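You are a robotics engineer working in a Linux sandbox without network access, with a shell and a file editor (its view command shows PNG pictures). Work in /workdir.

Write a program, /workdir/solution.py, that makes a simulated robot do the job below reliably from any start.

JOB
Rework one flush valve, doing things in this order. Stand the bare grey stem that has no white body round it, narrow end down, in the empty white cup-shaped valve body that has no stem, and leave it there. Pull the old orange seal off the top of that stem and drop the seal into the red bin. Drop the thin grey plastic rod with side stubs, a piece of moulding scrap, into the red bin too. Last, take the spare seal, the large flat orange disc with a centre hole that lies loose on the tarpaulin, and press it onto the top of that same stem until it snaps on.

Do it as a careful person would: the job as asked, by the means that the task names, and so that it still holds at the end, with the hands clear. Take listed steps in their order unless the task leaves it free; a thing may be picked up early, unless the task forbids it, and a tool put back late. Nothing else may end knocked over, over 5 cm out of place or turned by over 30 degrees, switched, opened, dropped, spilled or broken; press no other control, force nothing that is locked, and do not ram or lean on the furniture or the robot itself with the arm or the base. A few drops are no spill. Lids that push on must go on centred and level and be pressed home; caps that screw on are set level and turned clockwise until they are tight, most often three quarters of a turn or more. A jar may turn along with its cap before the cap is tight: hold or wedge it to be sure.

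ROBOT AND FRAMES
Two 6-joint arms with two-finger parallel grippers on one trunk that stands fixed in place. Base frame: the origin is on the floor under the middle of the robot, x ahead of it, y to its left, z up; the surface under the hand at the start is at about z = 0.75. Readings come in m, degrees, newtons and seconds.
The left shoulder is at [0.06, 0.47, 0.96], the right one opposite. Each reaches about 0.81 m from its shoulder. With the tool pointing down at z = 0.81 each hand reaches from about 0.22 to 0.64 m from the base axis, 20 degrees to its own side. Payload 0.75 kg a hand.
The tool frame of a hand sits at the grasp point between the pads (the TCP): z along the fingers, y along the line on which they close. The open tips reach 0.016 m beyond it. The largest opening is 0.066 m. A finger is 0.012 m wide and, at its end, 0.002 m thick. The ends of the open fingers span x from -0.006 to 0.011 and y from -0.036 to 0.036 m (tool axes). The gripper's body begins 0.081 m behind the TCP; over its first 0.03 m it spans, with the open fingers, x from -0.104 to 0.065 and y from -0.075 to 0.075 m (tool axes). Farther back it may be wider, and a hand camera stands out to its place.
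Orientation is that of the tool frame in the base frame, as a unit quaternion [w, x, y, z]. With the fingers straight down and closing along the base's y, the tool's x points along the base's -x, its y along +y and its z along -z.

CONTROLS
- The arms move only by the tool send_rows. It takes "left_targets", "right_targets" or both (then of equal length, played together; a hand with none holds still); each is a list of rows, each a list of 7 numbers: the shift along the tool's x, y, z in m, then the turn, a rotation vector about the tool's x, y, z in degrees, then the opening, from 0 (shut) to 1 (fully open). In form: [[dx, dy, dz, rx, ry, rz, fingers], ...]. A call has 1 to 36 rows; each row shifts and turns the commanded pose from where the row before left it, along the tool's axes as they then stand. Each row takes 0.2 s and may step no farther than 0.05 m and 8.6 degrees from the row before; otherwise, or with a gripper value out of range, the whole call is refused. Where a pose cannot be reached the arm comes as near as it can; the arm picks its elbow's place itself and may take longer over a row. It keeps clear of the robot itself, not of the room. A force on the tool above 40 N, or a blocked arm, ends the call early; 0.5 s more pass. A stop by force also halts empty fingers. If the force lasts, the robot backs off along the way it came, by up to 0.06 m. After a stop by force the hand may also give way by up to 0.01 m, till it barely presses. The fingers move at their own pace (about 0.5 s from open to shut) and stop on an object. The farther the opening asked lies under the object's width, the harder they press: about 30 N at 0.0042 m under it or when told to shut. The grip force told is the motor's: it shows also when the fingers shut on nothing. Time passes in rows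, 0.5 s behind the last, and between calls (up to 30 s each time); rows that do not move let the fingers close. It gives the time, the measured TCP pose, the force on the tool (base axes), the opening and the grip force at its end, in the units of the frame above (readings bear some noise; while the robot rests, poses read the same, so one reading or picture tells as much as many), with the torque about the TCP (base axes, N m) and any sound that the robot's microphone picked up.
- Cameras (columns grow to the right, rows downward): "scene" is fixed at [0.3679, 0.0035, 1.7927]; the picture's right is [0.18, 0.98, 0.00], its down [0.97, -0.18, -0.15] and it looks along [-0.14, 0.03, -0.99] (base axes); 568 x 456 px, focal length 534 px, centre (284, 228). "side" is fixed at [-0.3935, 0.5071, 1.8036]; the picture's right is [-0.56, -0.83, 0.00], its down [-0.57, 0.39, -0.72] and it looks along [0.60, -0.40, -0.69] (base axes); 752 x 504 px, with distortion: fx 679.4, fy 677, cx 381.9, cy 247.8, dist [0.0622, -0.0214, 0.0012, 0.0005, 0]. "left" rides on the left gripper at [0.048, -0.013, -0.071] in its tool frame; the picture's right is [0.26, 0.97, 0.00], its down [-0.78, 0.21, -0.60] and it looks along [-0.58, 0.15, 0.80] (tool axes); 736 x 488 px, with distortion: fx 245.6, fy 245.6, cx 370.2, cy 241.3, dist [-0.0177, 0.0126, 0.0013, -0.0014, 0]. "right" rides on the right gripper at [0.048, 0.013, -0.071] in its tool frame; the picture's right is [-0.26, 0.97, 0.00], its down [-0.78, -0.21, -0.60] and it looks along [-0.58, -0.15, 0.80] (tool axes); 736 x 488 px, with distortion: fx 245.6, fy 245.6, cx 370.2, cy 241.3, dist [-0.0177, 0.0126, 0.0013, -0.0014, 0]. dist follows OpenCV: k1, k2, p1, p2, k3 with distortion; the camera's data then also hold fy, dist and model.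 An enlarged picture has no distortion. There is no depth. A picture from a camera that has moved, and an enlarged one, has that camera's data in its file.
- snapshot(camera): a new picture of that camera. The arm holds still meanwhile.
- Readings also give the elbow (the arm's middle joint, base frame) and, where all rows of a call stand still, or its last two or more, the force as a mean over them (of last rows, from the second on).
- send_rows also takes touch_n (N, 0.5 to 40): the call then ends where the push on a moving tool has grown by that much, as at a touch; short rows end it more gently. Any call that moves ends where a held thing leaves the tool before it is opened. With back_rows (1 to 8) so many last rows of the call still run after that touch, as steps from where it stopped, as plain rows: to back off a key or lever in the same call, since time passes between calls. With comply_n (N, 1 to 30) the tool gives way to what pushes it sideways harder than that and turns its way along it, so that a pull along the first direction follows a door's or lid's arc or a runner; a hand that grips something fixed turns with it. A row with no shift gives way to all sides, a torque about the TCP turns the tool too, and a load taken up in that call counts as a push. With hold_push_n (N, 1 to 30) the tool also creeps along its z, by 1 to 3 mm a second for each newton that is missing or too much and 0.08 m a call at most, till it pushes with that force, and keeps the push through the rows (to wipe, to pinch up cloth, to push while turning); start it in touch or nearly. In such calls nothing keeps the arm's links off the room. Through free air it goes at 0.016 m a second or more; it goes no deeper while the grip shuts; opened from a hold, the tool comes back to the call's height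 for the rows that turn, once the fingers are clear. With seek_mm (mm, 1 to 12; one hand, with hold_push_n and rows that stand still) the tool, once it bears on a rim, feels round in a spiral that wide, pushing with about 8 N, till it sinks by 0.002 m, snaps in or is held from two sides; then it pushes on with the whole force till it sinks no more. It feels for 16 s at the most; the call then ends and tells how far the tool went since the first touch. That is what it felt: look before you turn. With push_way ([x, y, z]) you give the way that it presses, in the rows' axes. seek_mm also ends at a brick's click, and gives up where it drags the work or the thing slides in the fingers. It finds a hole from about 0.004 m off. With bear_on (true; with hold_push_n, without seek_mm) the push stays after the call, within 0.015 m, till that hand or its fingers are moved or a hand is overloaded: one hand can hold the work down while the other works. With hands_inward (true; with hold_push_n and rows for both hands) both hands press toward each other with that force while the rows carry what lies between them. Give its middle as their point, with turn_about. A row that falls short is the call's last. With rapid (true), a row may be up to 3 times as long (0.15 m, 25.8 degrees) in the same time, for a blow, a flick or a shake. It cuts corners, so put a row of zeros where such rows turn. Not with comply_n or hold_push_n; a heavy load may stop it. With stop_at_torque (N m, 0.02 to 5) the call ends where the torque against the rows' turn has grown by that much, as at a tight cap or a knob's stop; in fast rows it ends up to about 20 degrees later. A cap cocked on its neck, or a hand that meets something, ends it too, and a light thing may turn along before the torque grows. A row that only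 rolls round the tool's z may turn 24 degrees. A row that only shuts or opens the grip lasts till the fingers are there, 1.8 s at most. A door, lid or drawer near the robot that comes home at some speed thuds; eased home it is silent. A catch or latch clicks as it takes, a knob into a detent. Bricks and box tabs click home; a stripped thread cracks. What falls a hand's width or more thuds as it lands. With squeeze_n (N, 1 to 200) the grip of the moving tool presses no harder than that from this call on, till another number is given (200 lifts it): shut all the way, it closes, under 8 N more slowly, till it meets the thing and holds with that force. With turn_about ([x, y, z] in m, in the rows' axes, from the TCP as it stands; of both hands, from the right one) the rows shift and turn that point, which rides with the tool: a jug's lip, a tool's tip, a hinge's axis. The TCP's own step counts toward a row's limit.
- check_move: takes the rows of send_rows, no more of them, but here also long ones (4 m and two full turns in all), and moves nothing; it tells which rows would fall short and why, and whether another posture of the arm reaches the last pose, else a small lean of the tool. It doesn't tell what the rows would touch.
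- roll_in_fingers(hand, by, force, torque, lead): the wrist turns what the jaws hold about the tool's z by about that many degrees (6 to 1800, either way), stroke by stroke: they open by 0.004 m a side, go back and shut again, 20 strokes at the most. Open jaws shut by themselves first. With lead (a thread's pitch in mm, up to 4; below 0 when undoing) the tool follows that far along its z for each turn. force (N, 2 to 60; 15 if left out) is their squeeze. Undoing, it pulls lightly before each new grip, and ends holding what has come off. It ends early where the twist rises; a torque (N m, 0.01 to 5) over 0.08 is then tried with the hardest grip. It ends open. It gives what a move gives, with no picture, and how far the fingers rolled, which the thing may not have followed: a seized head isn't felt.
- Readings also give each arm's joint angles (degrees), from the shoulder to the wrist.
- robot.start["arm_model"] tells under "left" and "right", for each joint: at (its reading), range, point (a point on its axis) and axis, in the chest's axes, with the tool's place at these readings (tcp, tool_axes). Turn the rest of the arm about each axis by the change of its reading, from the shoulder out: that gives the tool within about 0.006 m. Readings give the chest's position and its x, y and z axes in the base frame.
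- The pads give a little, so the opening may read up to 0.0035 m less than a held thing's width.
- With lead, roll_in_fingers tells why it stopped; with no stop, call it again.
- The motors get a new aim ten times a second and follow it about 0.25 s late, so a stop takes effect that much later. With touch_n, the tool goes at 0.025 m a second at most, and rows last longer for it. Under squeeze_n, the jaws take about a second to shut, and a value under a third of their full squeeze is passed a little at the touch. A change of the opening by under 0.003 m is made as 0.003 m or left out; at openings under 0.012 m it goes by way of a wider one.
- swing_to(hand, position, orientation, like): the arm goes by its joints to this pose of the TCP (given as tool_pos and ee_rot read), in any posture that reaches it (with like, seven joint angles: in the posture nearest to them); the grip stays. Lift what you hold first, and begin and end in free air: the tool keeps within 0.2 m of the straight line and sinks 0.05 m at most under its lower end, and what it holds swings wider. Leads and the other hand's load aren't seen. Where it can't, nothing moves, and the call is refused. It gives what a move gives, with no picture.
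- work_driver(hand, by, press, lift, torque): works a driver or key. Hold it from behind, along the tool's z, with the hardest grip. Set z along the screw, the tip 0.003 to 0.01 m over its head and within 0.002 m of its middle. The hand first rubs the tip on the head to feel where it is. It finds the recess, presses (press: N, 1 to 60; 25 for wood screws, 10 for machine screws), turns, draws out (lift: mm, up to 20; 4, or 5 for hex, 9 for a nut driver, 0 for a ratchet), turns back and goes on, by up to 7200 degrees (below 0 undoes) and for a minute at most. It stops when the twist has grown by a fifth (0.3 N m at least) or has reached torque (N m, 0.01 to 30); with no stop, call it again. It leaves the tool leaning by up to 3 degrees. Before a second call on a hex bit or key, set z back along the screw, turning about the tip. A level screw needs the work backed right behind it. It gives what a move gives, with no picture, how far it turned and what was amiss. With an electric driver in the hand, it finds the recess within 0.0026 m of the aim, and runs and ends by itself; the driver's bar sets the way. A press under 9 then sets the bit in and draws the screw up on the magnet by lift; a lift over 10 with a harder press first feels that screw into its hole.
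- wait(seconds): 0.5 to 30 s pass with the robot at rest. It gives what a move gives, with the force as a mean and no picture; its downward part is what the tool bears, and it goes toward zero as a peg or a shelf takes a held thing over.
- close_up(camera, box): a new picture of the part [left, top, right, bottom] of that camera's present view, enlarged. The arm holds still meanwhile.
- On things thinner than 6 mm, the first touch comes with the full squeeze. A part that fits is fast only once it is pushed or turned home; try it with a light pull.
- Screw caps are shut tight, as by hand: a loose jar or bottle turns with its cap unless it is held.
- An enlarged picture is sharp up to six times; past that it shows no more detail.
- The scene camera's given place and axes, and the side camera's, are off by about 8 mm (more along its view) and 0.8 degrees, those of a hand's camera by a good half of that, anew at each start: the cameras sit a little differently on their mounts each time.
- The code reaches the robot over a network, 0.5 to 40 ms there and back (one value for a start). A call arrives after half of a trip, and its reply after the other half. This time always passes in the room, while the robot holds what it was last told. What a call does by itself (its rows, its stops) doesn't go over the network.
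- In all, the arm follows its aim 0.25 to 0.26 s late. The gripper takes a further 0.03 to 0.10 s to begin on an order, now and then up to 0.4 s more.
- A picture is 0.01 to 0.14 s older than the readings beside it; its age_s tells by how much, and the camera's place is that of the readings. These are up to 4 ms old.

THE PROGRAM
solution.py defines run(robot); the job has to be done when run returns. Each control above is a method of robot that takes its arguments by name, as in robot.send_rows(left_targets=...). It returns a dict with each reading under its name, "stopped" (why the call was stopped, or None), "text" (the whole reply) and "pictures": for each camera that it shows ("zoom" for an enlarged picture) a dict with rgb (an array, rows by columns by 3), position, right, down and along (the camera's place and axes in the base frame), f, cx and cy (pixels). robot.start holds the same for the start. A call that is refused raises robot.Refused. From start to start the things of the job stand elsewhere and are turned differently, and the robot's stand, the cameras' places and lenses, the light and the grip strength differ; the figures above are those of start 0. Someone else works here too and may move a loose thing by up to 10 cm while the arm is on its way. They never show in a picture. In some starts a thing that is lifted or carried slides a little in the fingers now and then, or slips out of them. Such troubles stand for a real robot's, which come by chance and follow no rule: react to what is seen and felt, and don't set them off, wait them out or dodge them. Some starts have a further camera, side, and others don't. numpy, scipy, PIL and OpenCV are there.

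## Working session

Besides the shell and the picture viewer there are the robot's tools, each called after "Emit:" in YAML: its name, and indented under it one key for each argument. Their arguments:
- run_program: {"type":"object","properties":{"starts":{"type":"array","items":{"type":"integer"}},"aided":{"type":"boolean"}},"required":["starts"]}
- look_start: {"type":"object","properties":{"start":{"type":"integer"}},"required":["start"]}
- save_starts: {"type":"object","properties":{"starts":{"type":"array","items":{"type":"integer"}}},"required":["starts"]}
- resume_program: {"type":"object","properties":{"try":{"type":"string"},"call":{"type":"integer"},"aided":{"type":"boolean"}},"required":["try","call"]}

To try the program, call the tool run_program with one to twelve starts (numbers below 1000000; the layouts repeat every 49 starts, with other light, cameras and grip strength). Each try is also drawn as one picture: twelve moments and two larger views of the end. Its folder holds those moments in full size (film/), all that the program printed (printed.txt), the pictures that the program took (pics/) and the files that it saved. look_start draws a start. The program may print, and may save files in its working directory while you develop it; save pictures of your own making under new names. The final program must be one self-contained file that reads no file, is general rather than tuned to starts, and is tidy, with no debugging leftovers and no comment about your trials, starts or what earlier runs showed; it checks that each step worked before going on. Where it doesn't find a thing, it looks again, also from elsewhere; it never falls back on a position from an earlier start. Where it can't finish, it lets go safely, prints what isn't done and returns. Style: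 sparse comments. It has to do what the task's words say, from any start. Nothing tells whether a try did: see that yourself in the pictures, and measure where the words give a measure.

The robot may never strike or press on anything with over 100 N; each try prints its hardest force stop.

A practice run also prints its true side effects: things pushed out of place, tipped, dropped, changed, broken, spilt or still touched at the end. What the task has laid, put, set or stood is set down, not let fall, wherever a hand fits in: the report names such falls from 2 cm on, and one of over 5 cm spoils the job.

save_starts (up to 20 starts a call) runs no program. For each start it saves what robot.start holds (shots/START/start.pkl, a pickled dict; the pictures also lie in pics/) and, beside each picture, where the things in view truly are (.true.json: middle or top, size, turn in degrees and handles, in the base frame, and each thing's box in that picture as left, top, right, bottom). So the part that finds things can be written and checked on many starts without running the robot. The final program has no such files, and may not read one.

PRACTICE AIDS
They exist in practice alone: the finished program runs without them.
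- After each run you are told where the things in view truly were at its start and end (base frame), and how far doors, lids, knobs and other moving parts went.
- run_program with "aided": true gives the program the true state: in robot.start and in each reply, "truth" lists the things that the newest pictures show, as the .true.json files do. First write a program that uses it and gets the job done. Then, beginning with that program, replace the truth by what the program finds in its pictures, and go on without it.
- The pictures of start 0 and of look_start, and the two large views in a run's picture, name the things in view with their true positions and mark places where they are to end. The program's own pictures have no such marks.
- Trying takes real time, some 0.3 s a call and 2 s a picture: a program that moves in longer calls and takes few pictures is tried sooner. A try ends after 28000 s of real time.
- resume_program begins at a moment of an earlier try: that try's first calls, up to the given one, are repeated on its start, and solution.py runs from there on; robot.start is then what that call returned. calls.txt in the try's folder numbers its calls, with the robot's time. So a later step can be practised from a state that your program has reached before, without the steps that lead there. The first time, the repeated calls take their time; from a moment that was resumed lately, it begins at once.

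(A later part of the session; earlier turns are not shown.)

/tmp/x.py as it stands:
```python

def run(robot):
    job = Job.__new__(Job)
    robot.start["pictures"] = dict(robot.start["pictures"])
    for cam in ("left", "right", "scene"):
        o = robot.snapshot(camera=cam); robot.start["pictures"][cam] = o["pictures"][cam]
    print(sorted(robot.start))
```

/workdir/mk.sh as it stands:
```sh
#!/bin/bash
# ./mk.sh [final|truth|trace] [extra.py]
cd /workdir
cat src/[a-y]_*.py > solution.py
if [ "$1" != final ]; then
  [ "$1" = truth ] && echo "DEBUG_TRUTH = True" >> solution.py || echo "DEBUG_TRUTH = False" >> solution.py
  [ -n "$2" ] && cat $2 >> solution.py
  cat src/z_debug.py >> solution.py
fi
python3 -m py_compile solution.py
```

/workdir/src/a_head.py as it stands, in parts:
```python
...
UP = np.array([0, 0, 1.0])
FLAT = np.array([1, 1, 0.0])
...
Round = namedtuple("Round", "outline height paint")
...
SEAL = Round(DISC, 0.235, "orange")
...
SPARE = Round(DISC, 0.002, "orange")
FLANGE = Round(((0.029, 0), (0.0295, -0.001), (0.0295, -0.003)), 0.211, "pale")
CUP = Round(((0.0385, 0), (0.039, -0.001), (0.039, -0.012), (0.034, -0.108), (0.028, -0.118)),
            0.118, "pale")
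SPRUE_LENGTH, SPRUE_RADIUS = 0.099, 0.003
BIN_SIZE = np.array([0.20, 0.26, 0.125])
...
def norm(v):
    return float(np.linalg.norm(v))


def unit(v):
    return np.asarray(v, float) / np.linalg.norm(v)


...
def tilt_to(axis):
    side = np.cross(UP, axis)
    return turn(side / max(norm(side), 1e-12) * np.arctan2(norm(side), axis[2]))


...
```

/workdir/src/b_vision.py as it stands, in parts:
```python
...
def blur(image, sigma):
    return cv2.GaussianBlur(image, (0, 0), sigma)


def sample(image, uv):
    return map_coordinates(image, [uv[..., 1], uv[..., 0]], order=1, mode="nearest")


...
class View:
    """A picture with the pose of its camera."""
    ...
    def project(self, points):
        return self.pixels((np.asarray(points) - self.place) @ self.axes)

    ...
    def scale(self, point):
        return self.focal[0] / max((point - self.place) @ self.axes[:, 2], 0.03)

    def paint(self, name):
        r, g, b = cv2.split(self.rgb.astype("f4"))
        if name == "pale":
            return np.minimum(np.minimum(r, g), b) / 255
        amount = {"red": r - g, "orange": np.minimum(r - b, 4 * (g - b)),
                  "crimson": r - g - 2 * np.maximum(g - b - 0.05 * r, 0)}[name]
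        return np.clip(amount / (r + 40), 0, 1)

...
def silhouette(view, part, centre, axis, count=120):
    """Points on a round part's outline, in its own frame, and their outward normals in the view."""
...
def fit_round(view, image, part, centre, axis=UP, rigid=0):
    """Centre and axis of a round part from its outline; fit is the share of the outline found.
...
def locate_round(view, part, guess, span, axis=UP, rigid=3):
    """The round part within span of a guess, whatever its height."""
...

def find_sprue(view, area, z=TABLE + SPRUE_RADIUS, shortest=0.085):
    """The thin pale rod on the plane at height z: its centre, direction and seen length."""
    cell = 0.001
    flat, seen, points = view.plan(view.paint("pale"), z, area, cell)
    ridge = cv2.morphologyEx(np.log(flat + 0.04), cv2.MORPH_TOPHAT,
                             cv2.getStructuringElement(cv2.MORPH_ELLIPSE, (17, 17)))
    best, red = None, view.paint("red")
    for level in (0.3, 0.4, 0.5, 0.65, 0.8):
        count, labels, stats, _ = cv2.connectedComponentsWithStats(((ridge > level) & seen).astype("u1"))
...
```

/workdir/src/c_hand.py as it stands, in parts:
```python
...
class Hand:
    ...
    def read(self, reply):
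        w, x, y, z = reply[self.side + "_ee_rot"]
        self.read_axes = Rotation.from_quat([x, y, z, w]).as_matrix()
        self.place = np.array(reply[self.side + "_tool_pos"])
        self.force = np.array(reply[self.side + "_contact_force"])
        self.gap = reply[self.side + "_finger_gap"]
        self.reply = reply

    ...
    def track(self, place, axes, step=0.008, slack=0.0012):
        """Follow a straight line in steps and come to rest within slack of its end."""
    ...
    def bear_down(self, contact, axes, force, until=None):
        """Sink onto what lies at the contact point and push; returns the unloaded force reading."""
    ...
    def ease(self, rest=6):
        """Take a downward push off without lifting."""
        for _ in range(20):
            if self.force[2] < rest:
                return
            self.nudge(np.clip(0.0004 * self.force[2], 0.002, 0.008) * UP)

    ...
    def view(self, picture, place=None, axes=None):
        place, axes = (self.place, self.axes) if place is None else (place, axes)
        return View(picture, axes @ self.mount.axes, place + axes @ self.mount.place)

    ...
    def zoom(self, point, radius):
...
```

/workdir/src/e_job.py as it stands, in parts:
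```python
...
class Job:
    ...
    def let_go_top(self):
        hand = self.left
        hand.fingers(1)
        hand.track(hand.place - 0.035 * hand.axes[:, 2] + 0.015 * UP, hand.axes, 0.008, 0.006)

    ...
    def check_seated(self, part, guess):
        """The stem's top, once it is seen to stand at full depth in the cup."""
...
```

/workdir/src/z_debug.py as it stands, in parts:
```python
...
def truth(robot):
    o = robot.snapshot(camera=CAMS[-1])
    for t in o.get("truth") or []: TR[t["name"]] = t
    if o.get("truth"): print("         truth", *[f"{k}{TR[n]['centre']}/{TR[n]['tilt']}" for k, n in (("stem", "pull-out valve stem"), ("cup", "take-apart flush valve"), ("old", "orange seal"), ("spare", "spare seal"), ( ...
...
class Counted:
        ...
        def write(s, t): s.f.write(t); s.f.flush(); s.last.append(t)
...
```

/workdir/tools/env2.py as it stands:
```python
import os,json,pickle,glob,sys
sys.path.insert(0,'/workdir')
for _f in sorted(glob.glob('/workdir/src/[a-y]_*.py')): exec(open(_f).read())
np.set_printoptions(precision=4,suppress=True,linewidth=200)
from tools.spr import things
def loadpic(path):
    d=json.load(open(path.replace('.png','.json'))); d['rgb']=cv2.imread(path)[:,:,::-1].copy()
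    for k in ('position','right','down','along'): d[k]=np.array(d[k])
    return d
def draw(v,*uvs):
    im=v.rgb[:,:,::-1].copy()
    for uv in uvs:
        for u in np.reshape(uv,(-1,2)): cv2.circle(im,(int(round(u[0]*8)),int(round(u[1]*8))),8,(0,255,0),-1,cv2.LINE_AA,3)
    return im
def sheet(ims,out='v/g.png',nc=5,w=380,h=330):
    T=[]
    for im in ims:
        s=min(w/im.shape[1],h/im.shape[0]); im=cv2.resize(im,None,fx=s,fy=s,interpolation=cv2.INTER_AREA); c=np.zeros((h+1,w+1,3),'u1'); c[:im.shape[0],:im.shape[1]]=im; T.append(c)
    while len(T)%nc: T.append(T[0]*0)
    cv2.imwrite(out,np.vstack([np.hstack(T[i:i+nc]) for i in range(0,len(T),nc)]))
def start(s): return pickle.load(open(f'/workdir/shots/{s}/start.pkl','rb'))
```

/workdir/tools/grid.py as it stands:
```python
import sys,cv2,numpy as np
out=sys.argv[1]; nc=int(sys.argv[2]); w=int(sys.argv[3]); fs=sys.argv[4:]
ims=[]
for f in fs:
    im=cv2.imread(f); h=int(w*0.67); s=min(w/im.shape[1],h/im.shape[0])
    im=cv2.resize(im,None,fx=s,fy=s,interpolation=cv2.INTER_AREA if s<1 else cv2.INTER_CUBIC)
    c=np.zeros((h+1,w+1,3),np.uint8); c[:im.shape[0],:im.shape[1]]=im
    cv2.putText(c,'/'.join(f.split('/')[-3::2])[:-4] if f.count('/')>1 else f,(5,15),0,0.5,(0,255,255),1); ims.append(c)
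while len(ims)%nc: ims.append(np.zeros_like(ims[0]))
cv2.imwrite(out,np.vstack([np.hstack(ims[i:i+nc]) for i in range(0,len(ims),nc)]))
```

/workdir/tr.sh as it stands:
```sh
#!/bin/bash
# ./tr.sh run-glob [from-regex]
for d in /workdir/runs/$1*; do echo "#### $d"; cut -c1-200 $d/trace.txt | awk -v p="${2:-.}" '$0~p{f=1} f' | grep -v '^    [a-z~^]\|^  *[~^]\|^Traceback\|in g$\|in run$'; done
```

View /workdir/v/g.png

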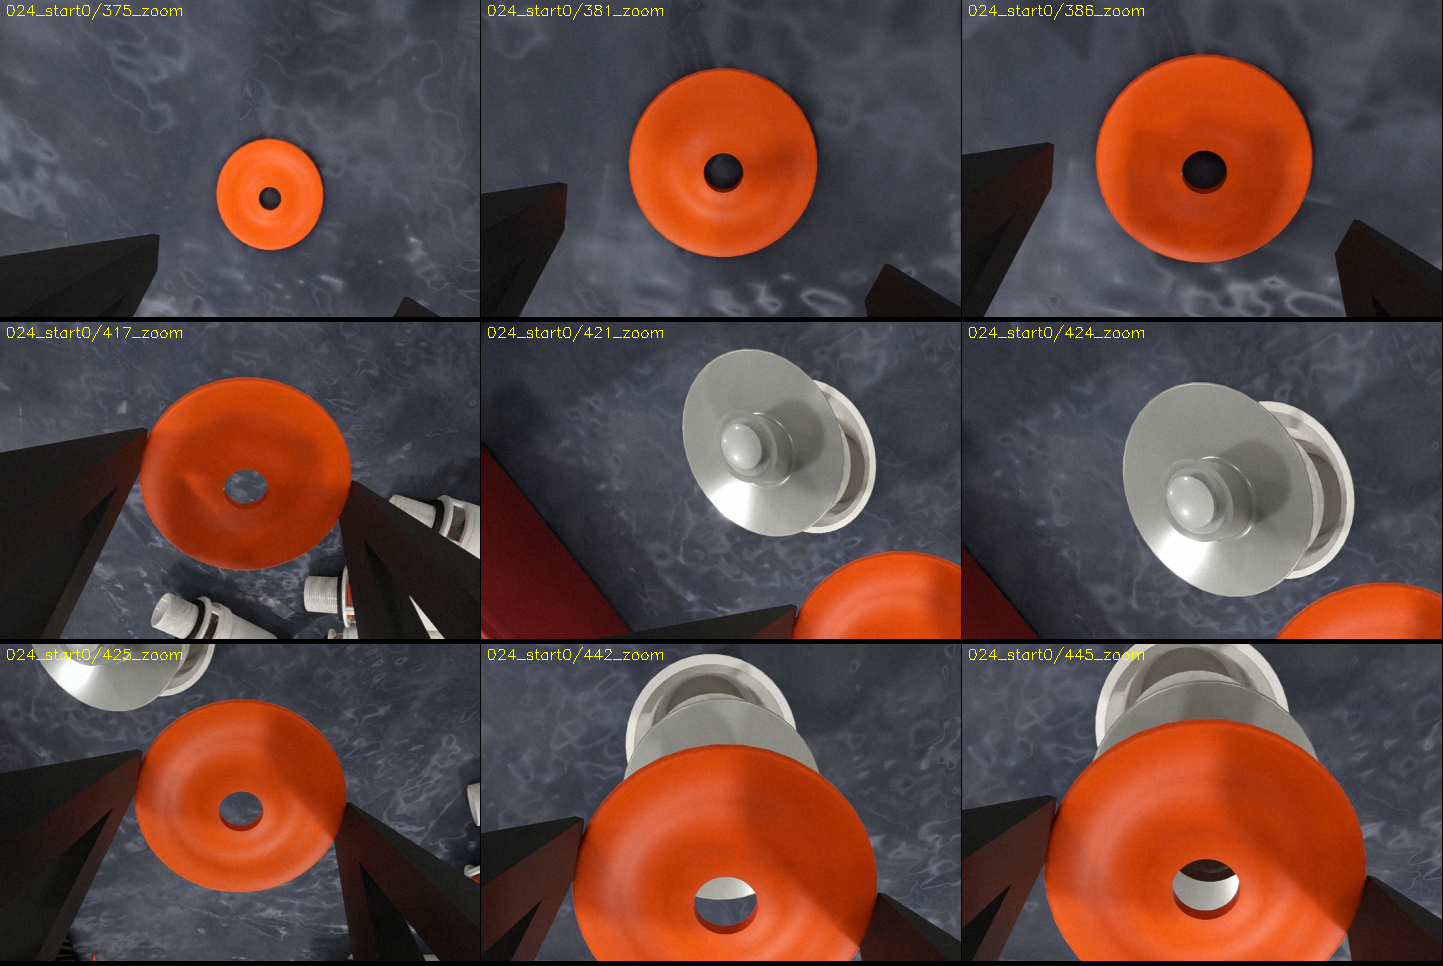

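```bash
cd /workdir && tail -2 runs/024_start0/calls.txt; cat runs/023_start0/state_bin_sprue.txt > /tmp/x.py; cat >> /tmp/x.py <<'E'
def run(robot):
    job = Job(robot); h = job.left
    h.read(robot.wait(seconds=.5)); h.aim = h.place + [-.0013, .0006, -.009]; h.aim_axes = h.read_axes; h.opening = 0
    axes = h.axes; c = h.place * FLAT + [0, .002, 1.0003]
    for dy in (-.005, -.0035, -.002, -.001, 0):
        p = c + [0, dy, 0]
        h.track(p + .009 * UP, axes, .005, .0005 + .002 * UP)
        h.heard = ""
        h.bear_down(p, axes, 4); truth(robot)
        h.zoom(h.place + h.axes @ [.003, 0, .014], .045)
        h.bear_down(p, axes, 25); truth(robot)
        h.ease()
        if h.heard: break
    h.zoom(h.place + h.axes @ [.003, 0, .014], .045)
    job.let_go_top(); job.check_seated(SEAL, c - .015 * UP)
E
./mk.sh truth /tmp/x.py
```

```text
402 336.1 s send_rows
403 336.1 s close_up
```

Emit:
resume_program:
  try: "024_start0"
  call: 403
  aided: true

```text
start 0: the program ran to its end; ended at 452 s after 174 calls; force stops 0; side effects: none; picture: runs/025_start0/film.png
truly, at the start (base frame, m): pull-out valve stem middle [0.43, 0.13, 0.869], turned -90.0 degrees; take-apart flush valve middle [0.35, 0.27, 0.809], turned -90.0 degrees; orange seal middle [0.43, 0.13, 0.985], turned -90.0 degrees; reject bin middle [0.32, -0.12, 0.812], turned 0.0 degrees; plastic sprue middle [0.235, 0.135, 0.753], turned 142.0 degrees; spare seal middle [0.5, 0.25, 0.752], turned -90.0 degrees; rubber washer middle [0.527, -0.063, 0.79], turned 25.0 degrees; rubber washer middle [0.507, -0.086, 0.778], turned 122.0 degrees; rubber washer middle [0.514, -0.092, 0.778], turned 87.0 degrees; rubber washer middle [0.538, -0.055, 0.789], turned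 144.0 degrees; rubber washer middle [0.521, -0.102, 0.779], turned 82.0 degrees; rubber washer middle [0.527, -0.111, 0.779], turned -179.0 degrees; rubber washer middle [0.536, -0.123, 0.778], turned -121.0 degrees; torn rubber washer middle [0.622, 0.537, 0.786], turned 17.0 degrees; valve base middle [0.622, 0.534, 0.785], turned 17.0 degrees; rubber washer middle [0.589, -0.084, 0.806], turned -51.0 degrees
truly, at the end (base frame, m): pull-out valve stem middle [0.35, 0.269, 0.869], turned -81.0 degrees; take-apart flush valve middle [0.349, 0.269, 0.809], turned -93.0 degrees; orange seal middle [0.312, -0.095, 0.756], turned -103.0 degrees; reject bin middle [0.32, -0.12, 0.812], turned 0.0 degrees; plastic sprue middle [0.363, -0.041, 0.757], turned 146.0 degrees; spare seal middle [0.352, 0.267, 0.989], turned -126.0 degrees
truly, parts that move: valve stem slides from 0 (shut) to -32 (open) mm: 1.5 at the start, 0.4 to 1.5 on the way, 1.5 at the end
<run_path>.Trouble: the cup is not under the stem
```

```bash
cd /workdir; ./tr.sh 025 | sed 's/old\[[^]]*\]..//; s/rod.*//' | cut -c1-160;  python3 tools/grid.py v/g.png 3 480 $(ls runs/025_start0/pics/*zoom.png | tail -9)
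```

```text
#### /workdir/runs/025_start0
 345.3 L track [0.3488 0.2578 1.0093] err [ 0.   0.4 -2.3] off [-2.1  1.8  1.4] F [10.1 -7.8  3.8]
 347.5 L bear at [1.1 0.2 2.7] free 4 F [11.2 -7.6  9.3] off [-1.8 -0.2 -0.8]
         truth stem[0.351, 0.269, 0.869]/1 cup[0.349, 0.269, 0.809]/0  spare[0.351, 0.264, 0.99]/2 
 355.6 L bear at [ 2.4 -1.8  2.4] free 9.3 F [ 9.8 -8.2 34.5] off [ -4.5   2.  -22.5]
         truth stem[0.351, 0.268, 0.869]/1 cup[0.349, 0.269, 0.809]/0  spare[0.353, 0.261, 0.99]/2 
 357.1 L ease [0.3473 0.2588 1.0029] F [-10.5   7.    4.5]
 363.8 L track [0.3488 0.2593 1.0093] err [-0.2 -0.1  0.6] off [-0.6 -1.8  9.1] F [-0.4  1.  -9.4]
 368.8 L bear at [ 0.5 -0.3  3. ] free 4 F [12.  -9.8 10.5] off [-1.9  1.8 -2.2]
         truth stem[0.35, 0.269, 0.869]/0 cup[0.349, 0.269, 0.809]/0  spare[0.351, 0.265, 0.99]/4 
 376.9 L bear at [ 2.2 -0.7  2.5] free 10.5 F [10.7 -7.7 34.6] off [ -4.6   2.4 -23.7]
         truth stem[0.351, 0.269, 0.869]/0 cup[0.349, 0.269, 0.809]/0  spare[0.352, 0.264, 0.99]/2 
 378.4 L ease [0.3464 0.2622 1.003 ] F [-10.2   6.5   2.8]
 385.6 L track [0.3488 0.2608 1.0093] err [ 0.3  0.3 -0.1] off [-2.2 -0.5  5.5] F [11.3 -8.2  0.6]
 390.0 L bear at [-0.2 -0.1  2.8] free 4.2 F [13.5 -9.8  9.2] off [-3.   1.  -2.6]
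         truth stem[0.35, 0.269, 0.869]/0 cup[0.349, 0.269, 0.809]/0  spare[0.35, 0.266, 0.99]/4 
 397.3 L bear at [ 2.1 -1.6  2.6] free 9.2 F [10.4 -9.5 35.3] off [ -5.1   2.5 -22.4]
         truth stem[0.351, 0.269, 0.869]/0 cup[0.349, 0.269, 0.809]/0  spare[0.353, 0.264, 0.99]/2 
 398.8 L ease [0.3462 0.2627 1.003 ] F [-10.9   6.9   3.7]
 411.5 L track [0.3488 0.2618 1.0093] err [-1.5  1.   2.4] off [-2.8 -0.9  3.9] F [ 2.9 -1.1 -4.6]
 417.3 L bear at [ 0.6 -0.1  2.3] free 7.4 F [ 4.8 -3.6 14.5] off [ -2.7   1.1 -10.3]
         truth stem[0.35, 0.269, 0.869]/0 cup[0.349, 0.269, 0.809]/0  spare[0.351, 0.267, 0.99]/6 
 422.4 L bear at [ 2.6 -0.3  1.7] free 14.5 F [10.6 -8.3 34.9] off [ -5.2   1.4 -23.7]
         truth stem[0.35, 0.269, 0.869]/0 cup[0.349, 0.269, 0.809]/0  spare[0.353, 0.267, 0.989]/8 
 423.9 L ease [0.3477 0.2638 1.0022] F [-11.1   6.2   5.5]
 429.1 L track [0.3488 0.2628 1.0093] err [-0.1 -0.2 -0.3] off [-5.6  0.4  4.7] F [ 13.3 -10.1   1.4]
 432.7 L bear at [ 0.1 -0.8  2.8] free 4.3 F [ 12.6 -10.6   9.3] off [-3.1  2.1 -0.4]
         truth stem[0.35, 0.269, 0.869]/0 cup[0.349, 0.269, 0.809]/0  spare[0.35, 0.268, 0.99]/6 
 442.3 L bear at [ 2.8 -0.7  0.3] free 9.3 F [10.9 -9.7 36.4] off [ -5.7   2.6 -23.9]
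         truth stem[0.35, 0.269, 0.869]/0 cup[0.349, 0.269, 0.809]/0  spare[0.353, 0.267, 0.989]/13 
 444.5 L ease [0.3471 0.2655 1.0012] F [-11.1   6.6   1.1]
 446.1 L fingers 1 0.0661 [0.3474 0.2655 0.9987] F [-6.4  3.7  0.6]
 451.4 L track [0.3496 0.2626 1.0485] err [ 0.4 -0.3  0.2] off [-2.2 -0.8  5.7] F [-1.9  2.7 -9.2]
 452.3 L locate SEAL [0.3571 0.2544 0.9904] d [ 8.3 -8.4  5.1] n [ 3.1 -4.8] fit 1.00
 452.3 L locate CUP NONE [0.3571 0.2544 0.8734]
  File "solution.py", line 882, in check_seated
  File "solution.py", line 713, in need
<run_path>.Trouble: the cup is not under the stem
```

View /workdir/v/g.png

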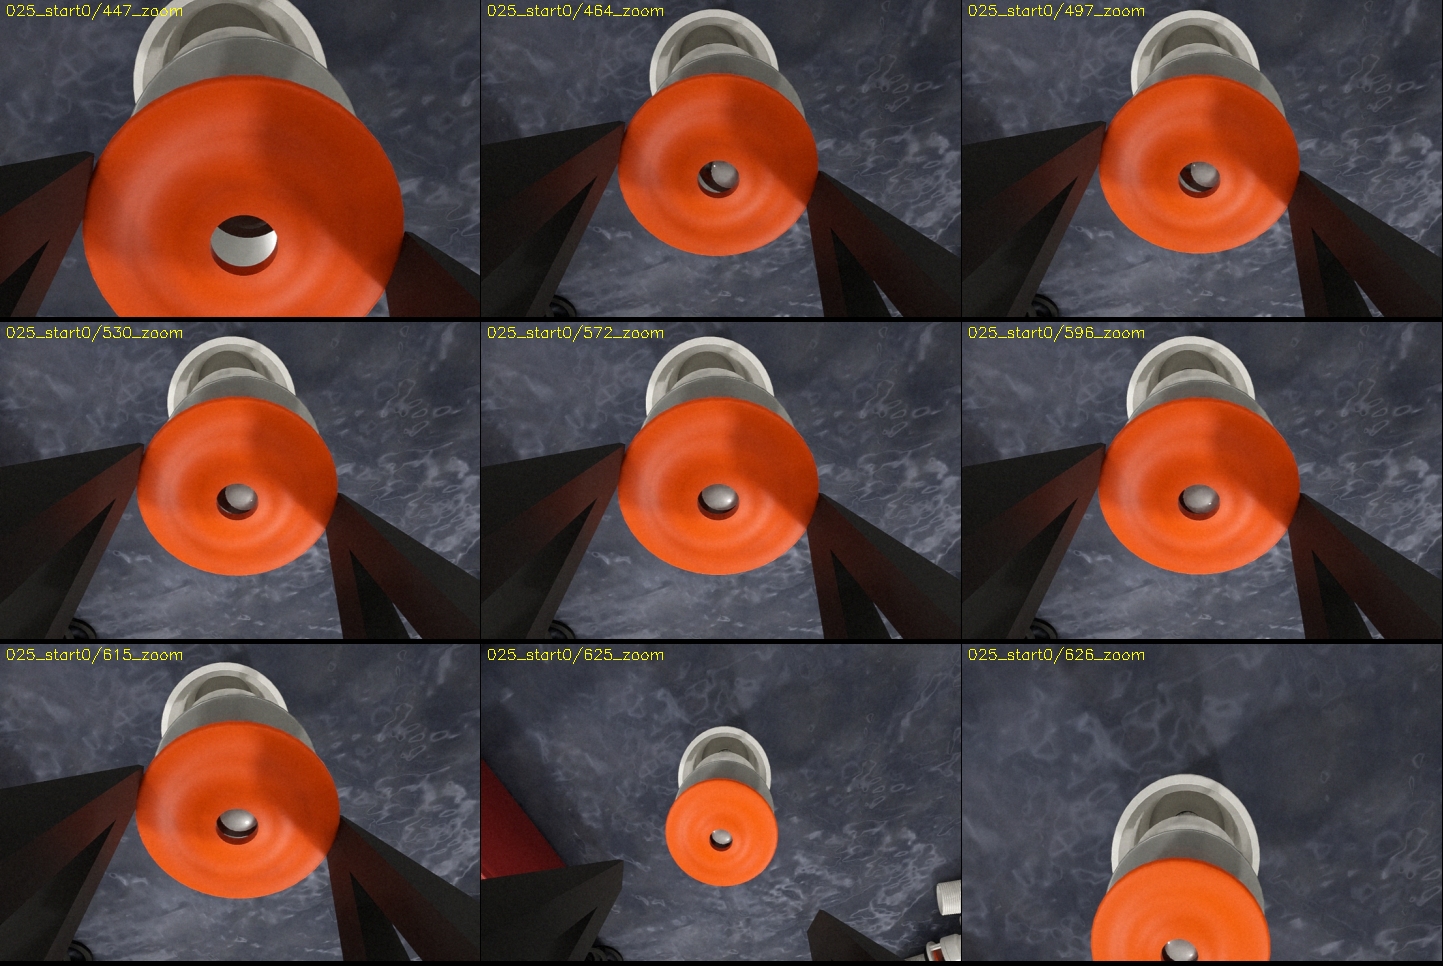

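```bash
cd /workdir && cat runs/023_start0/state_bin_sprue.txt > /tmp/x.py; cat >> /tmp/x.py <<'E'
def run(robot):
    job = Job(robot); h = job.left
    h.read(robot.wait(seconds=.5)); h.aim = h.place + [-.0013, .0006, -.009]; h.aim_axes = h.read_axes; h.opening = 0
    axes = h.axes; c = h.place * FLAT + [0, .001, 1.0003]
    h.track(c + .009 * UP, axes, .005, .0005 + .002 * UP)
    h.bear_down(c, axes, 3); truth(robot)
    h.zoom(h.place + h.axes @ [.003, 0, .014], .02)
    o = robot.send_rows(left_targets=[[0, 0, 0, 0, 0, 0, 0]] * 4, hold_push_n=25, seek_mm=4, push_way=[*map(float, h.axes.T @ -UP)])
    print(o["text"]); h.read(o); truth(robot)
    h.zoom(h.place + h.axes @ [.003, 0, .014], .02)
    h.zoom(h.place + h.axes @ [.003, 0, .014], .045)
E
./mk.sh truth /tmp/x.py
```

```text
(no output)
```

Emit:
resume_program:
  try: "024_start0"
  call: 403
  aided: true

```text
start 0: the program ran to its end; ended at 345 s after 12 calls; force stops 0; side effects: spare seal is still touched; picture: runs/026_start0/film.png
truly, at the start (base frame, m): pull-out valve stem middle [0.43, 0.13, 0.869], turned -90.0 degrees; take-apart flush valve middle [0.35, 0.27, 0.809], turned -90.0 degrees; orange seal middle [0.43, 0.13, 0.985], turned -90.0 degrees; reject bin middle [0.32, -0.12, 0.812], turned 0.0 degrees; plastic sprue middle [0.235, 0.135, 0.753], turned 142.0 degrees; spare seal middle [0.5, 0.25, 0.752], turned -90.0 degrees; rubber washer middle [0.527, -0.063, 0.79], turned 25.0 degrees; rubber washer middle [0.507, -0.086, 0.778], turned 122.0 degrees; rubber washer middle [0.514, -0.092, 0.778], turned 87.0 degrees; rubber washer middle [0.538, -0.055, 0.789], turned 144.0 degrees; rubber washer middle [0.521, -0.102, 0.779], turned 82.0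 degrees; rubber washer middle [0.527, -0.111, 0.779], turned -179.0 degrees; rubber washer middle [0.536, -0.123, 0.778], turned -121.0 degrees; torn rubber washer middle [0.622, 0.537, 0.786], turned 17.0 degrees; valve base middle [0.622, 0.534, 0.785], turned 17.0 degrees; rubber washer middle [0.589, -0.084, 0.806], turned -51.0 degrees
truly, at the end (base frame, m): pull-out valve stem middle [0.351, 0.268, 0.869], turned -82.0 degrees; take-apart flush valve middle [0.349, 0.27, 0.809], turned -92.0 degrees; orange seal middle [0.312, -0.095, 0.756], turned -103.0 degrees; reject bin middle [0.32, -0.12, 0.812], turned 0.0 degrees; plastic sprue middle [0.363, -0.041, 0.757], turned 146.0 degrees; spare seal middle [0.354, 0.265, 0.985], turned -126.0 degrees; rubber washer middle [0.538, -0.055, 0.789], turned 144.0 degrees; rubber washer middle [0.527, -0.063, 0.79], turned 25.0 degrees; torn rubber washer middle [0.622, 0.537, 0.786], turned 17.0 degrees; valve base middle [0.622, 0.534, 0.785], turned 17.0 degrees; rubber washer middle [0.507, -0.086, 0.778], turned 122.0 degrees; rubber washer middle [0.514, -0.092, 0.778], turned 87.0 degrees
         truth stem[0.351, 0.268, 0.869]/2 cup[0.349, 0.27, 0.809]/0 old[0.312, -0.095, 0.756]/0 spare[0.354, 0.265, 0.985]/1 rod[0.363, -0.041, 0.757]/1
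```

```bash
cd /workdir; cat runs/026*/trace.txt | grep -v '^right\|^chest' | sed 's/old\[[^]]*\]..//; s/rod\[.*//' | cut -c1-400;  python3 tools/grid.py v/g.png 3 480 $(ls runs/026_start0/pics/*zoom.png | tail -3)
```

```text
 338.6 L track [0.3489 0.262  1.0093] err [-0.3 -0.4 -0.7] off [-0.9  1.5 -8. ] F [ 0.6 -2.4  6.1]
 340.8 L bear at [0.4 0.3 2. ] free 7.3 F [ 6.9 -5.4 14.8] off [-1.7  0.8 -8.5]
         truth stem[0.35, 0.269, 0.869]/0 cup[0.349, 0.269, 0.809]/0  spare[0.351, 0.268, 0.989]/3 
time: 345.3
left_tool_pos: [0.3524, 0.2601, 0.9988]
left_ee_rot: [-0.031, 0.305, 0.952, 0.013]
left_contact_force: [-0.7, -0.3, -1.3]
left_mean force: [4.78, -3.6, 15.48]
left_ft_torque: [-0.12, -0.16, 0.03]
left_finger_gap: 0.0568
left_grasp_force: 30.0
left_joint angles: [35.8, 3.7, 0.0, 97.3, -0.3, 82.8, 0.3]
left_elbow: [0.124, 0.4242, 1.2558]
left joints allow a turn about the tool's z of: [170.0, -170.0]
the left tool went since the first touch: [0.0031, -0.0022, -0.0039]
heard: snap
stopped in row 4 (left hand): it sank and bears again, or is held from two sides; the commanded pose is now the measured one
 345.3 L   TEXT the left tool went since the first touch: [0.0031, -0.0022, -0.0039]
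 345.3 L   TEXT heard: snap
 345.3 L   TEXT stopped in row 4 (left hand): it sank and bears again, or is held from two sides; the commanded pose is now the measured one
         truth stem[0.351, 0.268, 0.869]/2 cup[0.349, 0.27, 0.809]/0  spare[0.354, 0.265, 0.985]/1 
```

```bash
cd /workdir && sed -i 's/\[0, .001, 1.0003\]/[-.0015, -.0015, 1.0003]/; s/seek_mm=4/seek_mm=5/' /tmp/x.py && ./mk.sh truth /tmp/x.py
```

```text
(no output)
```

Emit:
resume_program:
  try: "024_start0"
  call: 403
  aided: true

```text
start 0: the program ran to its end; ended at 358 s after 12 calls; force stops 0; side effects: spare seal is still touched; picture: runs/027_start0/film.png
truly, at the start (base frame, m): pull-out valve stem middle [0.43, 0.13, 0.869], turned -90.0 degrees; take-apart flush valve middle [0.35, 0.27, 0.809], turned -90.0 degrees; orange seal middle [0.43, 0.13, 0.985], turned -90.0 degrees; reject bin middle [0.32, -0.12, 0.812], turned 0.0 degrees; plastic sprue middle [0.235, 0.135, 0.753], turned 142.0 degrees; spare seal middle [0.5, 0.25, 0.752], turned -90.0 degrees; rubber washer middle [0.527, -0.063, 0.79], turned 25.0 degrees; rubber washer middle [0.507, -0.086, 0.778], turned 122.0 degrees; rubber washer middle [0.514, -0.092, 0.778], turned 87.0 degrees; rubber washer middle [0.538, -0.055, 0.789], turned 144.0 degrees; rubber washer middle [0.521, -0.102, 0.779], turned 82.0 degrees; rubber washer middle [0.527, -0.111, 0.779], turned -179.0 degrees; rubber washer middle [0.536, -0.123, 0.778], turned -121.0 degrees; torn rubber washer middle [0.622, 0.537, 0.786], turned 17.0 degrees; valve base middle [0.622, 0.534, 0.785], turned 17.0 degrees; rubber washer middle [0.589, -0.084, 0.806], turned -51.0 degrees
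truly, at the end (base frame, m): pull-out valve stem middle [0.349, 0.274, 0.869], turned -81.0 degrees; take-apart flush valve middle [0.349, 0.269, 0.809], turned -93.0 degrees; orange seal middle [0.312, -0.095, 0.756], turned -103.0 degrees; reject bin middle [0.32, -0.12, 0.812], turned 0.0 degrees; plastic sprue middle [0.363, -0.041, 0.757], turned 146.0 degrees; spare seal middle [0.348, 0.272, 0.99], turned -126.0 degrees; rubber washer middle [0.538, -0.055, 0.789], turned 144.0 degrees; rubber washer middle [0.527, -0.063, 0.79], turned 25.0 degrees; torn rubber washer middle [0.622, 0.537, 0.786], turned 17.0 degrees; valve base middle [0.622, 0.534, 0.785], turned 17.0 degrees; finished flush valve middle [0.428, 0.677, 0.809], turned -170.0 degrees
         truth stem[0.349, 0.274, 0.869]/2 cup[0.349, 0.269, 0.809]/0 old[0.312, -0.095, 0.756]/0 spare[0.348, 0.272, 0.99]/3 rod[0.363, -0.041, 0.757]/1
```

```bash
cd /workdir; cat runs/027*/trace.txt | grep -v '^right\|^chest\|^left' | sed 's/old\[[^]]*\]..//; s/rod\[.*//' | cut -c1-400;  python3 tools/grid.py v/g.png 3 480 $(ls runs/026_start0/pics/*zoom.png | tail -3) $(ls runs/027_start0/pics/*zoom.png | tail -3)
```

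```text
 339.4 L track [0.3474 0.2595 1.0093] err [-0.1 -0.1 -1.2] off [-2.8 -0.3 -7. ] F [ 4.3 -1.5  6.5]
 340.8 L bear at [ 0.1 -0.8  2.8] free 6.5 F [ 6.2 -2.5 11.1] off [-2.5  0.4 -6.6]
         truth stem[0.35, 0.269, 0.869]/0 cup[0.349, 0.269, 0.809]/0  spare[0.349, 0.265, 0.99]/2 
time: 357.8
the left tool went since the first touch: [-0.0015, 0.0079, 0.0003]
         truth stem[0.349, 0.274, 0.869]/2 cup[0.349, 0.269, 0.809]/0  spare[0.348, 0.272, 0.99]/3 
```

View /workdir/v/g.png

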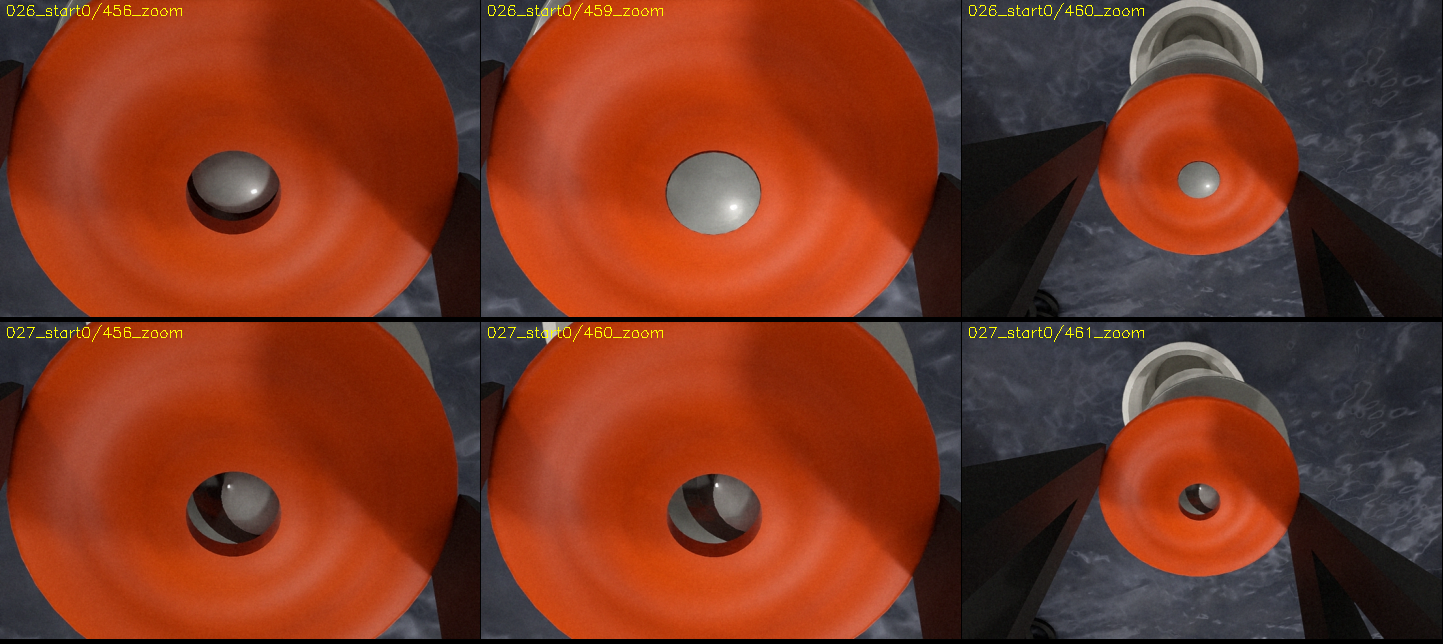

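```bash
cd /workdir && cat > /tmp/t.py <<'E'
exec(open('tools/env2.py').read())
a=np.linspace(0,2*np.pi,28,endpoint=False); ring=lambda r,z: np.c_[r*np.cos(a),r*np.sin(a),0*a+z]
ims=[]
def show(v,f,c,rings,half,parts=()):
    T=tilt_to(f.axis); uv0=v.project(f.centre+T@[0,0,c]); k=470/(2*half*v.scale(f.centre))
    M=np.array([[k,0,235-k*uv0[0]],[0,k,235-k*uv0[1]]]); im=cv2.warpAffine(v.rgb[:,:,::-1],M,(470,470),flags=cv2.INTER_CUBIC)
    P=[ring(*r) for r in rings]+[silhouette(v,p,f.centre+T@[0,0,z],f.axis,28)[0]+[0,0,z] for p,z in parts]
    for p in P:
        for u in v.project(p@T.T+f.centre)@M[:,:2].T+M[:,2]: cv2.circle(im,(int(u[0]),int(u[1])),1,(0,255,0),-1)
    ims.append(im)
PEG=Round(tuple((.0059*np.cos(t),.003*(np.sin(t)-1)) for t in np.radians([-20,0,20,40,60])),0,'pale')
for p,g in (('024_start0/pics/424_zoom.png',[.35,.261,.9625]),('021_start0/pics/245_zoom.png',[.338,.2,.964]),('021_start1/pics/258_zoom.png',[.376,.182,.969])):
    v=View(loadpic('runs/'+p)); f=locate_round(v,FLANGE,np.array(g),.02); print(f); show(v,f,.02,[(.01,0),(.01,.022)],.022,[(PEG,.027)])
for p,g in (('026_start0/pics/460_zoom.png',[.352,.26,.985]),('026_start0/pics/459_zoom.png',[.352,.26,.985]),('026_start0/pics/456_zoom.png',[.349,.262,.989])):
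    v=View(loadpic('runs/'+p)); f=locate_round(v,SEAL,np.array(g),.012,rigid=0); print(f); show(v,f,0,[(.006,.00175)]+([(.006,-.00175)] if '456' in p else []),.011)
sheet(ims,nc=3,w=470,h=470)
E
python3 /tmp/t.py
```

```text
namespace(centre=array([0.3558, 0.2604, 0.9613]), axis=array([-0.0255, -0.0055,  0.9997]), fit=np.float64(0.75))
namespace(centre=array([0.3343, 0.2004, 0.9653]), axis=array([0.0082, 0.0115, 0.9999]), fit=np.float64(0.7666666666666667))
namespace(centre=array([0.3747, 0.182 , 0.9701]), axis=array([ 0.0036, -0.0078,  1.    ]), fit=np.float64(0.8666666666666667))
namespace(centre=array([0.3563, 0.2585, 0.9851]), axis=array([-0.0241,  0.0053,  0.9997]), fit=np.float64(0.9583333333333334))
namespace(centre=array([0.3563, 0.2586, 0.9853]), axis=array([-0.0243,  0.0039,  0.9997]), fit=np.float64(0.43333333333333335))
namespace(centre=array([0.3529, 0.2611, 0.9867]), axis=array([0.0143, 0.0604, 0.9981]), fit=np.float64(0.2833333333333333))
```

View /workdir/v/g.png

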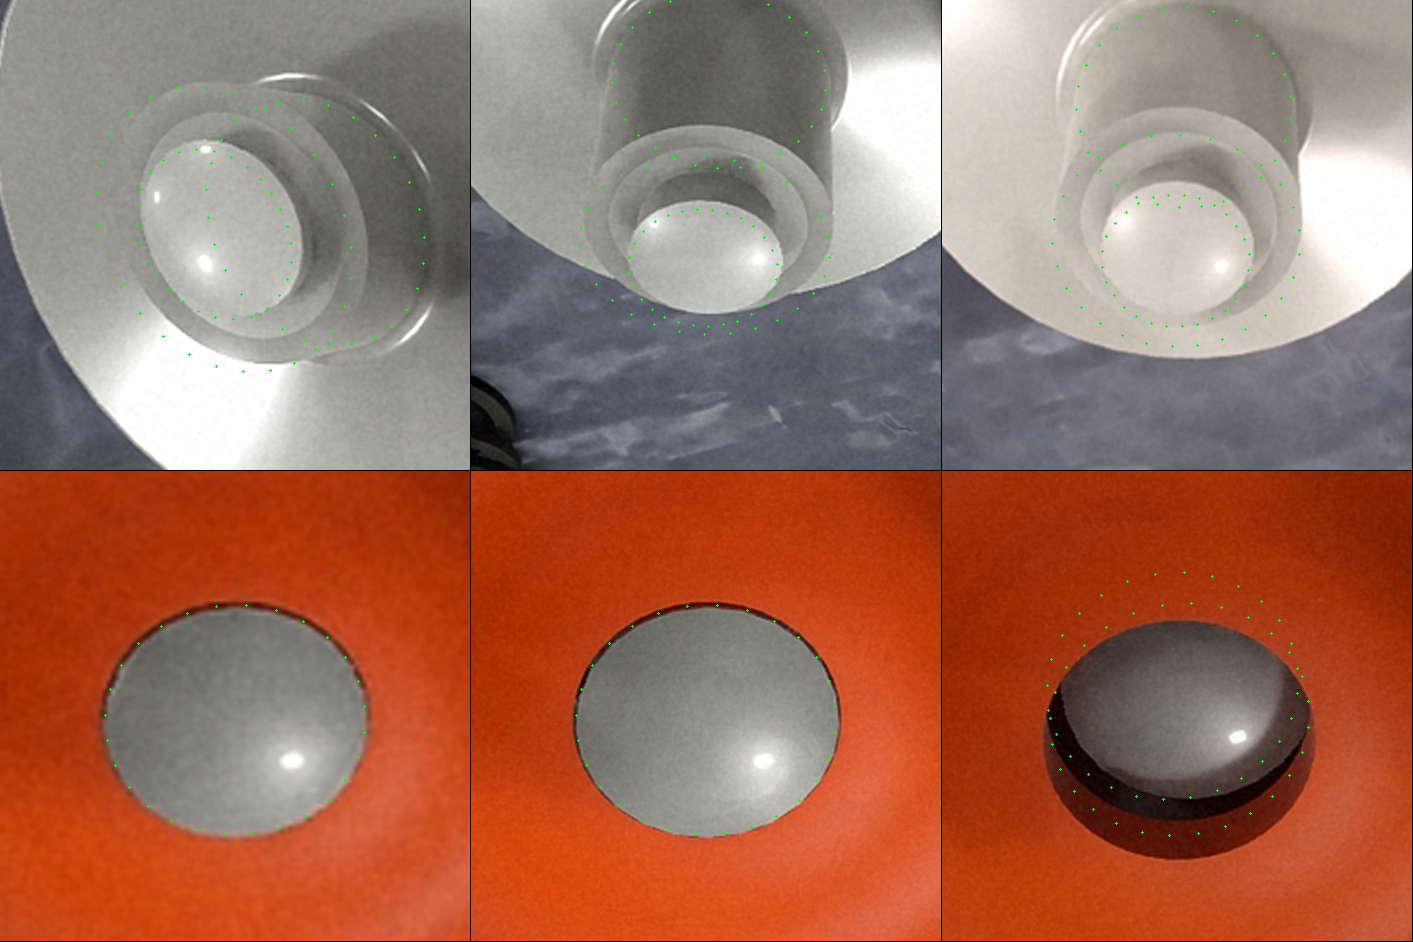

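```bash
cd /workdir && python3 - <<'E'
p='src/a_head.py'; s=open(p).read()
s=s.replace('(0.0295, -0.003)), 0.211, "pale")','(0.0295, -0.003)), 0.212, "pale")')
s=s.replace('SPRUE_LENGTH,','SEAL_THICKNESS, PEG_RADIUS = 0.0035, 0.006\nSPRUE_LENGTH,',1)
open(p,'w').write(s)
p='src/b_vision.py'; s=open(p).read()
s=s.replace('''def find_sprue(''','''def find_peg(view, seal, z):
    """The centre of the peg's rim at height z, as seen through the hole of the seal above it."""
    a = np.linspace(0, 2 * np.pi, 72, endpoint=False)
    out = np.c_[np.cos(a), np.sin(a), 0 * a]
    image = np.log(blur(view.paint("pale"), 0.8) + 0.05)

    def support(centres):
        rays = centres[:, None] + PEG_RADIUS * out - view.place
        seen = True
        for face in (-0.5, 0.5):
            hole = seal.centre + face * SEAL_THICKNESS * seal.axis - view.place
            through = rays * (hole @ seal.axis / (rays @ seal.axis))[..., None]
            seen = seen & (np.linalg.norm(through - hole, axis=-1) < PEG_RADIUS - 0.0003)
        inner, outer = (sample(image, view.project(view.place + rays + d * out)) for d in (-0.00025, 0.00025))
        return (np.tanh((inner - outer) / 0.5) * seen).sum(1)

    best = seal.centre * FLAT + z * UP
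    for span, step in ((0.008, 0.00025), (0.0005, 0.00005)):
        x, y = np.mgrid[-span:span + 1e-9:step, -span:span + 1e-9:step].reshape(2, -1)
        centres = best + np.c_[x, y, 0 * x]
        score = support(centres)
        best = centres[score.argmax()]
    return SimpleNamespace(centre=best, support=score.max())


def find_sprue(''')
open(p,'w').write(s)
E
cat > tools/t_peg.py <<'E'
exec(open('/workdir/tools/env2.py').read())
a=np.linspace(0,2*np.pi,28,endpoint=False); ring=lambda r,z: np.c_[r*np.cos(a),r*np.sin(a),0*a+z]
def crop(v,f,P,half=.009,n=280):
    uv0=v.project(f.centre); k=n/(2*half*v.scale(f.centre))
    M=np.array([[k,0,n/2-k*uv0[0]],[0,k,n/2-k*uv0[1]]]); im=cv2.warpAffine(v.rgb[:,:,::-1],M,(n,n),flags=cv2.INTER_CUBIC)
    for u in v.project(P)@M[:,:2].T+M[:,2]: cv2.circle(im,(int(u[0]),int(u[1])),1,(0,255,0),-1)
    return im
def seal_in(v):
    g=v.place+.1*unit(v.axes@[(368-v.middle[0])/v.focal[0],(244-v.middle[1])/v.focal[0],1])
    return locate_round(v,SEAL,g,.015,rigid=0)
if __name__=='__main__':
    ims=[]; prev=None
    for p,h in [(f'025_start0/pics/{k}_zoom.png',0) for k in (464,497,530,572,596,615)]+[('027_start0/pics/461_zoom.png',0),('027_start0/pics/456_zoom.png',0),('026_start0/pics/460_zoom.png',-.00475),('026_start0/pics/456_zoom.png',-.0008)]:
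        v=View(loadpic('runs/'+p)); f=seal_in(v)
        if '456' in p:
            T=v.axes@unit(np.array([0,0,1.]))
            pv,pf=prev; d=np.array(loadpic('runs/'+p)['position'])-pv.place; f=SimpleNamespace(centre=pf.centre+d,axis=pf.axis,fit=0)
            f=fit_round(v,blur(v.paint('orange'),1),SEAL,f.centre,f.axis,5)
        prev=v,f
        g=find_peg(v,f,f.centre[2]-.00325-h)
        print(p,round(f.fit,2),np.degrees(f.axis[:2]).round(1),'off',((g.centre-f.centre)*1e3)[:2].round(2),round(g.support,1))
        ims.append(crop(v,f,ring(.006,0)+g.centre))
    sheet(ims,nc=5,w=280,h=280)
E
python3 tools/t_peg.py
```

```text
025_start0/pics/464_zoom.png 0.95 [-1.8 -0.3] off [1.1  3.65] 22.4
025_start0/pics/497_zoom.png 0.96 [ 0.6 -1.6] off [0.55 3.5 ] 21.5
025_start0/pics/530_zoom.png 0.99 [ 0.6 -1.6] off [0.4  2.35] 23.0
025_start0/pics/572_zoom.png 0.97 [ 1.7 -2.5] off [-0.1   1.15] 24.7
025_start0/pics/596_zoom.png 0.98 [ 2.  -2.8] off [0.9 1. ] 17.8
025_start0/pics/615_zoom.png 1.0 [ 1.9 -4. ] off [-1.1   1.35] 26.8
027_start0/pics/461_zoom.png 0.97 [-0.4 -1.1] off [1.5  5.65] 18.8
027_start0/pics/456_zoom.png 0.32 [-0.4 -1.1] off [1.15 4.3 ] 21.4
026_start0/pics/460_zoom.png 0.96 [-1.4  0.3] off [ 0.4 -0.1] 11.0
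026_start0/pics/456_zoom.png 0.33 [-1.4  0.3] off [-0.5   0.55] 26.8
```

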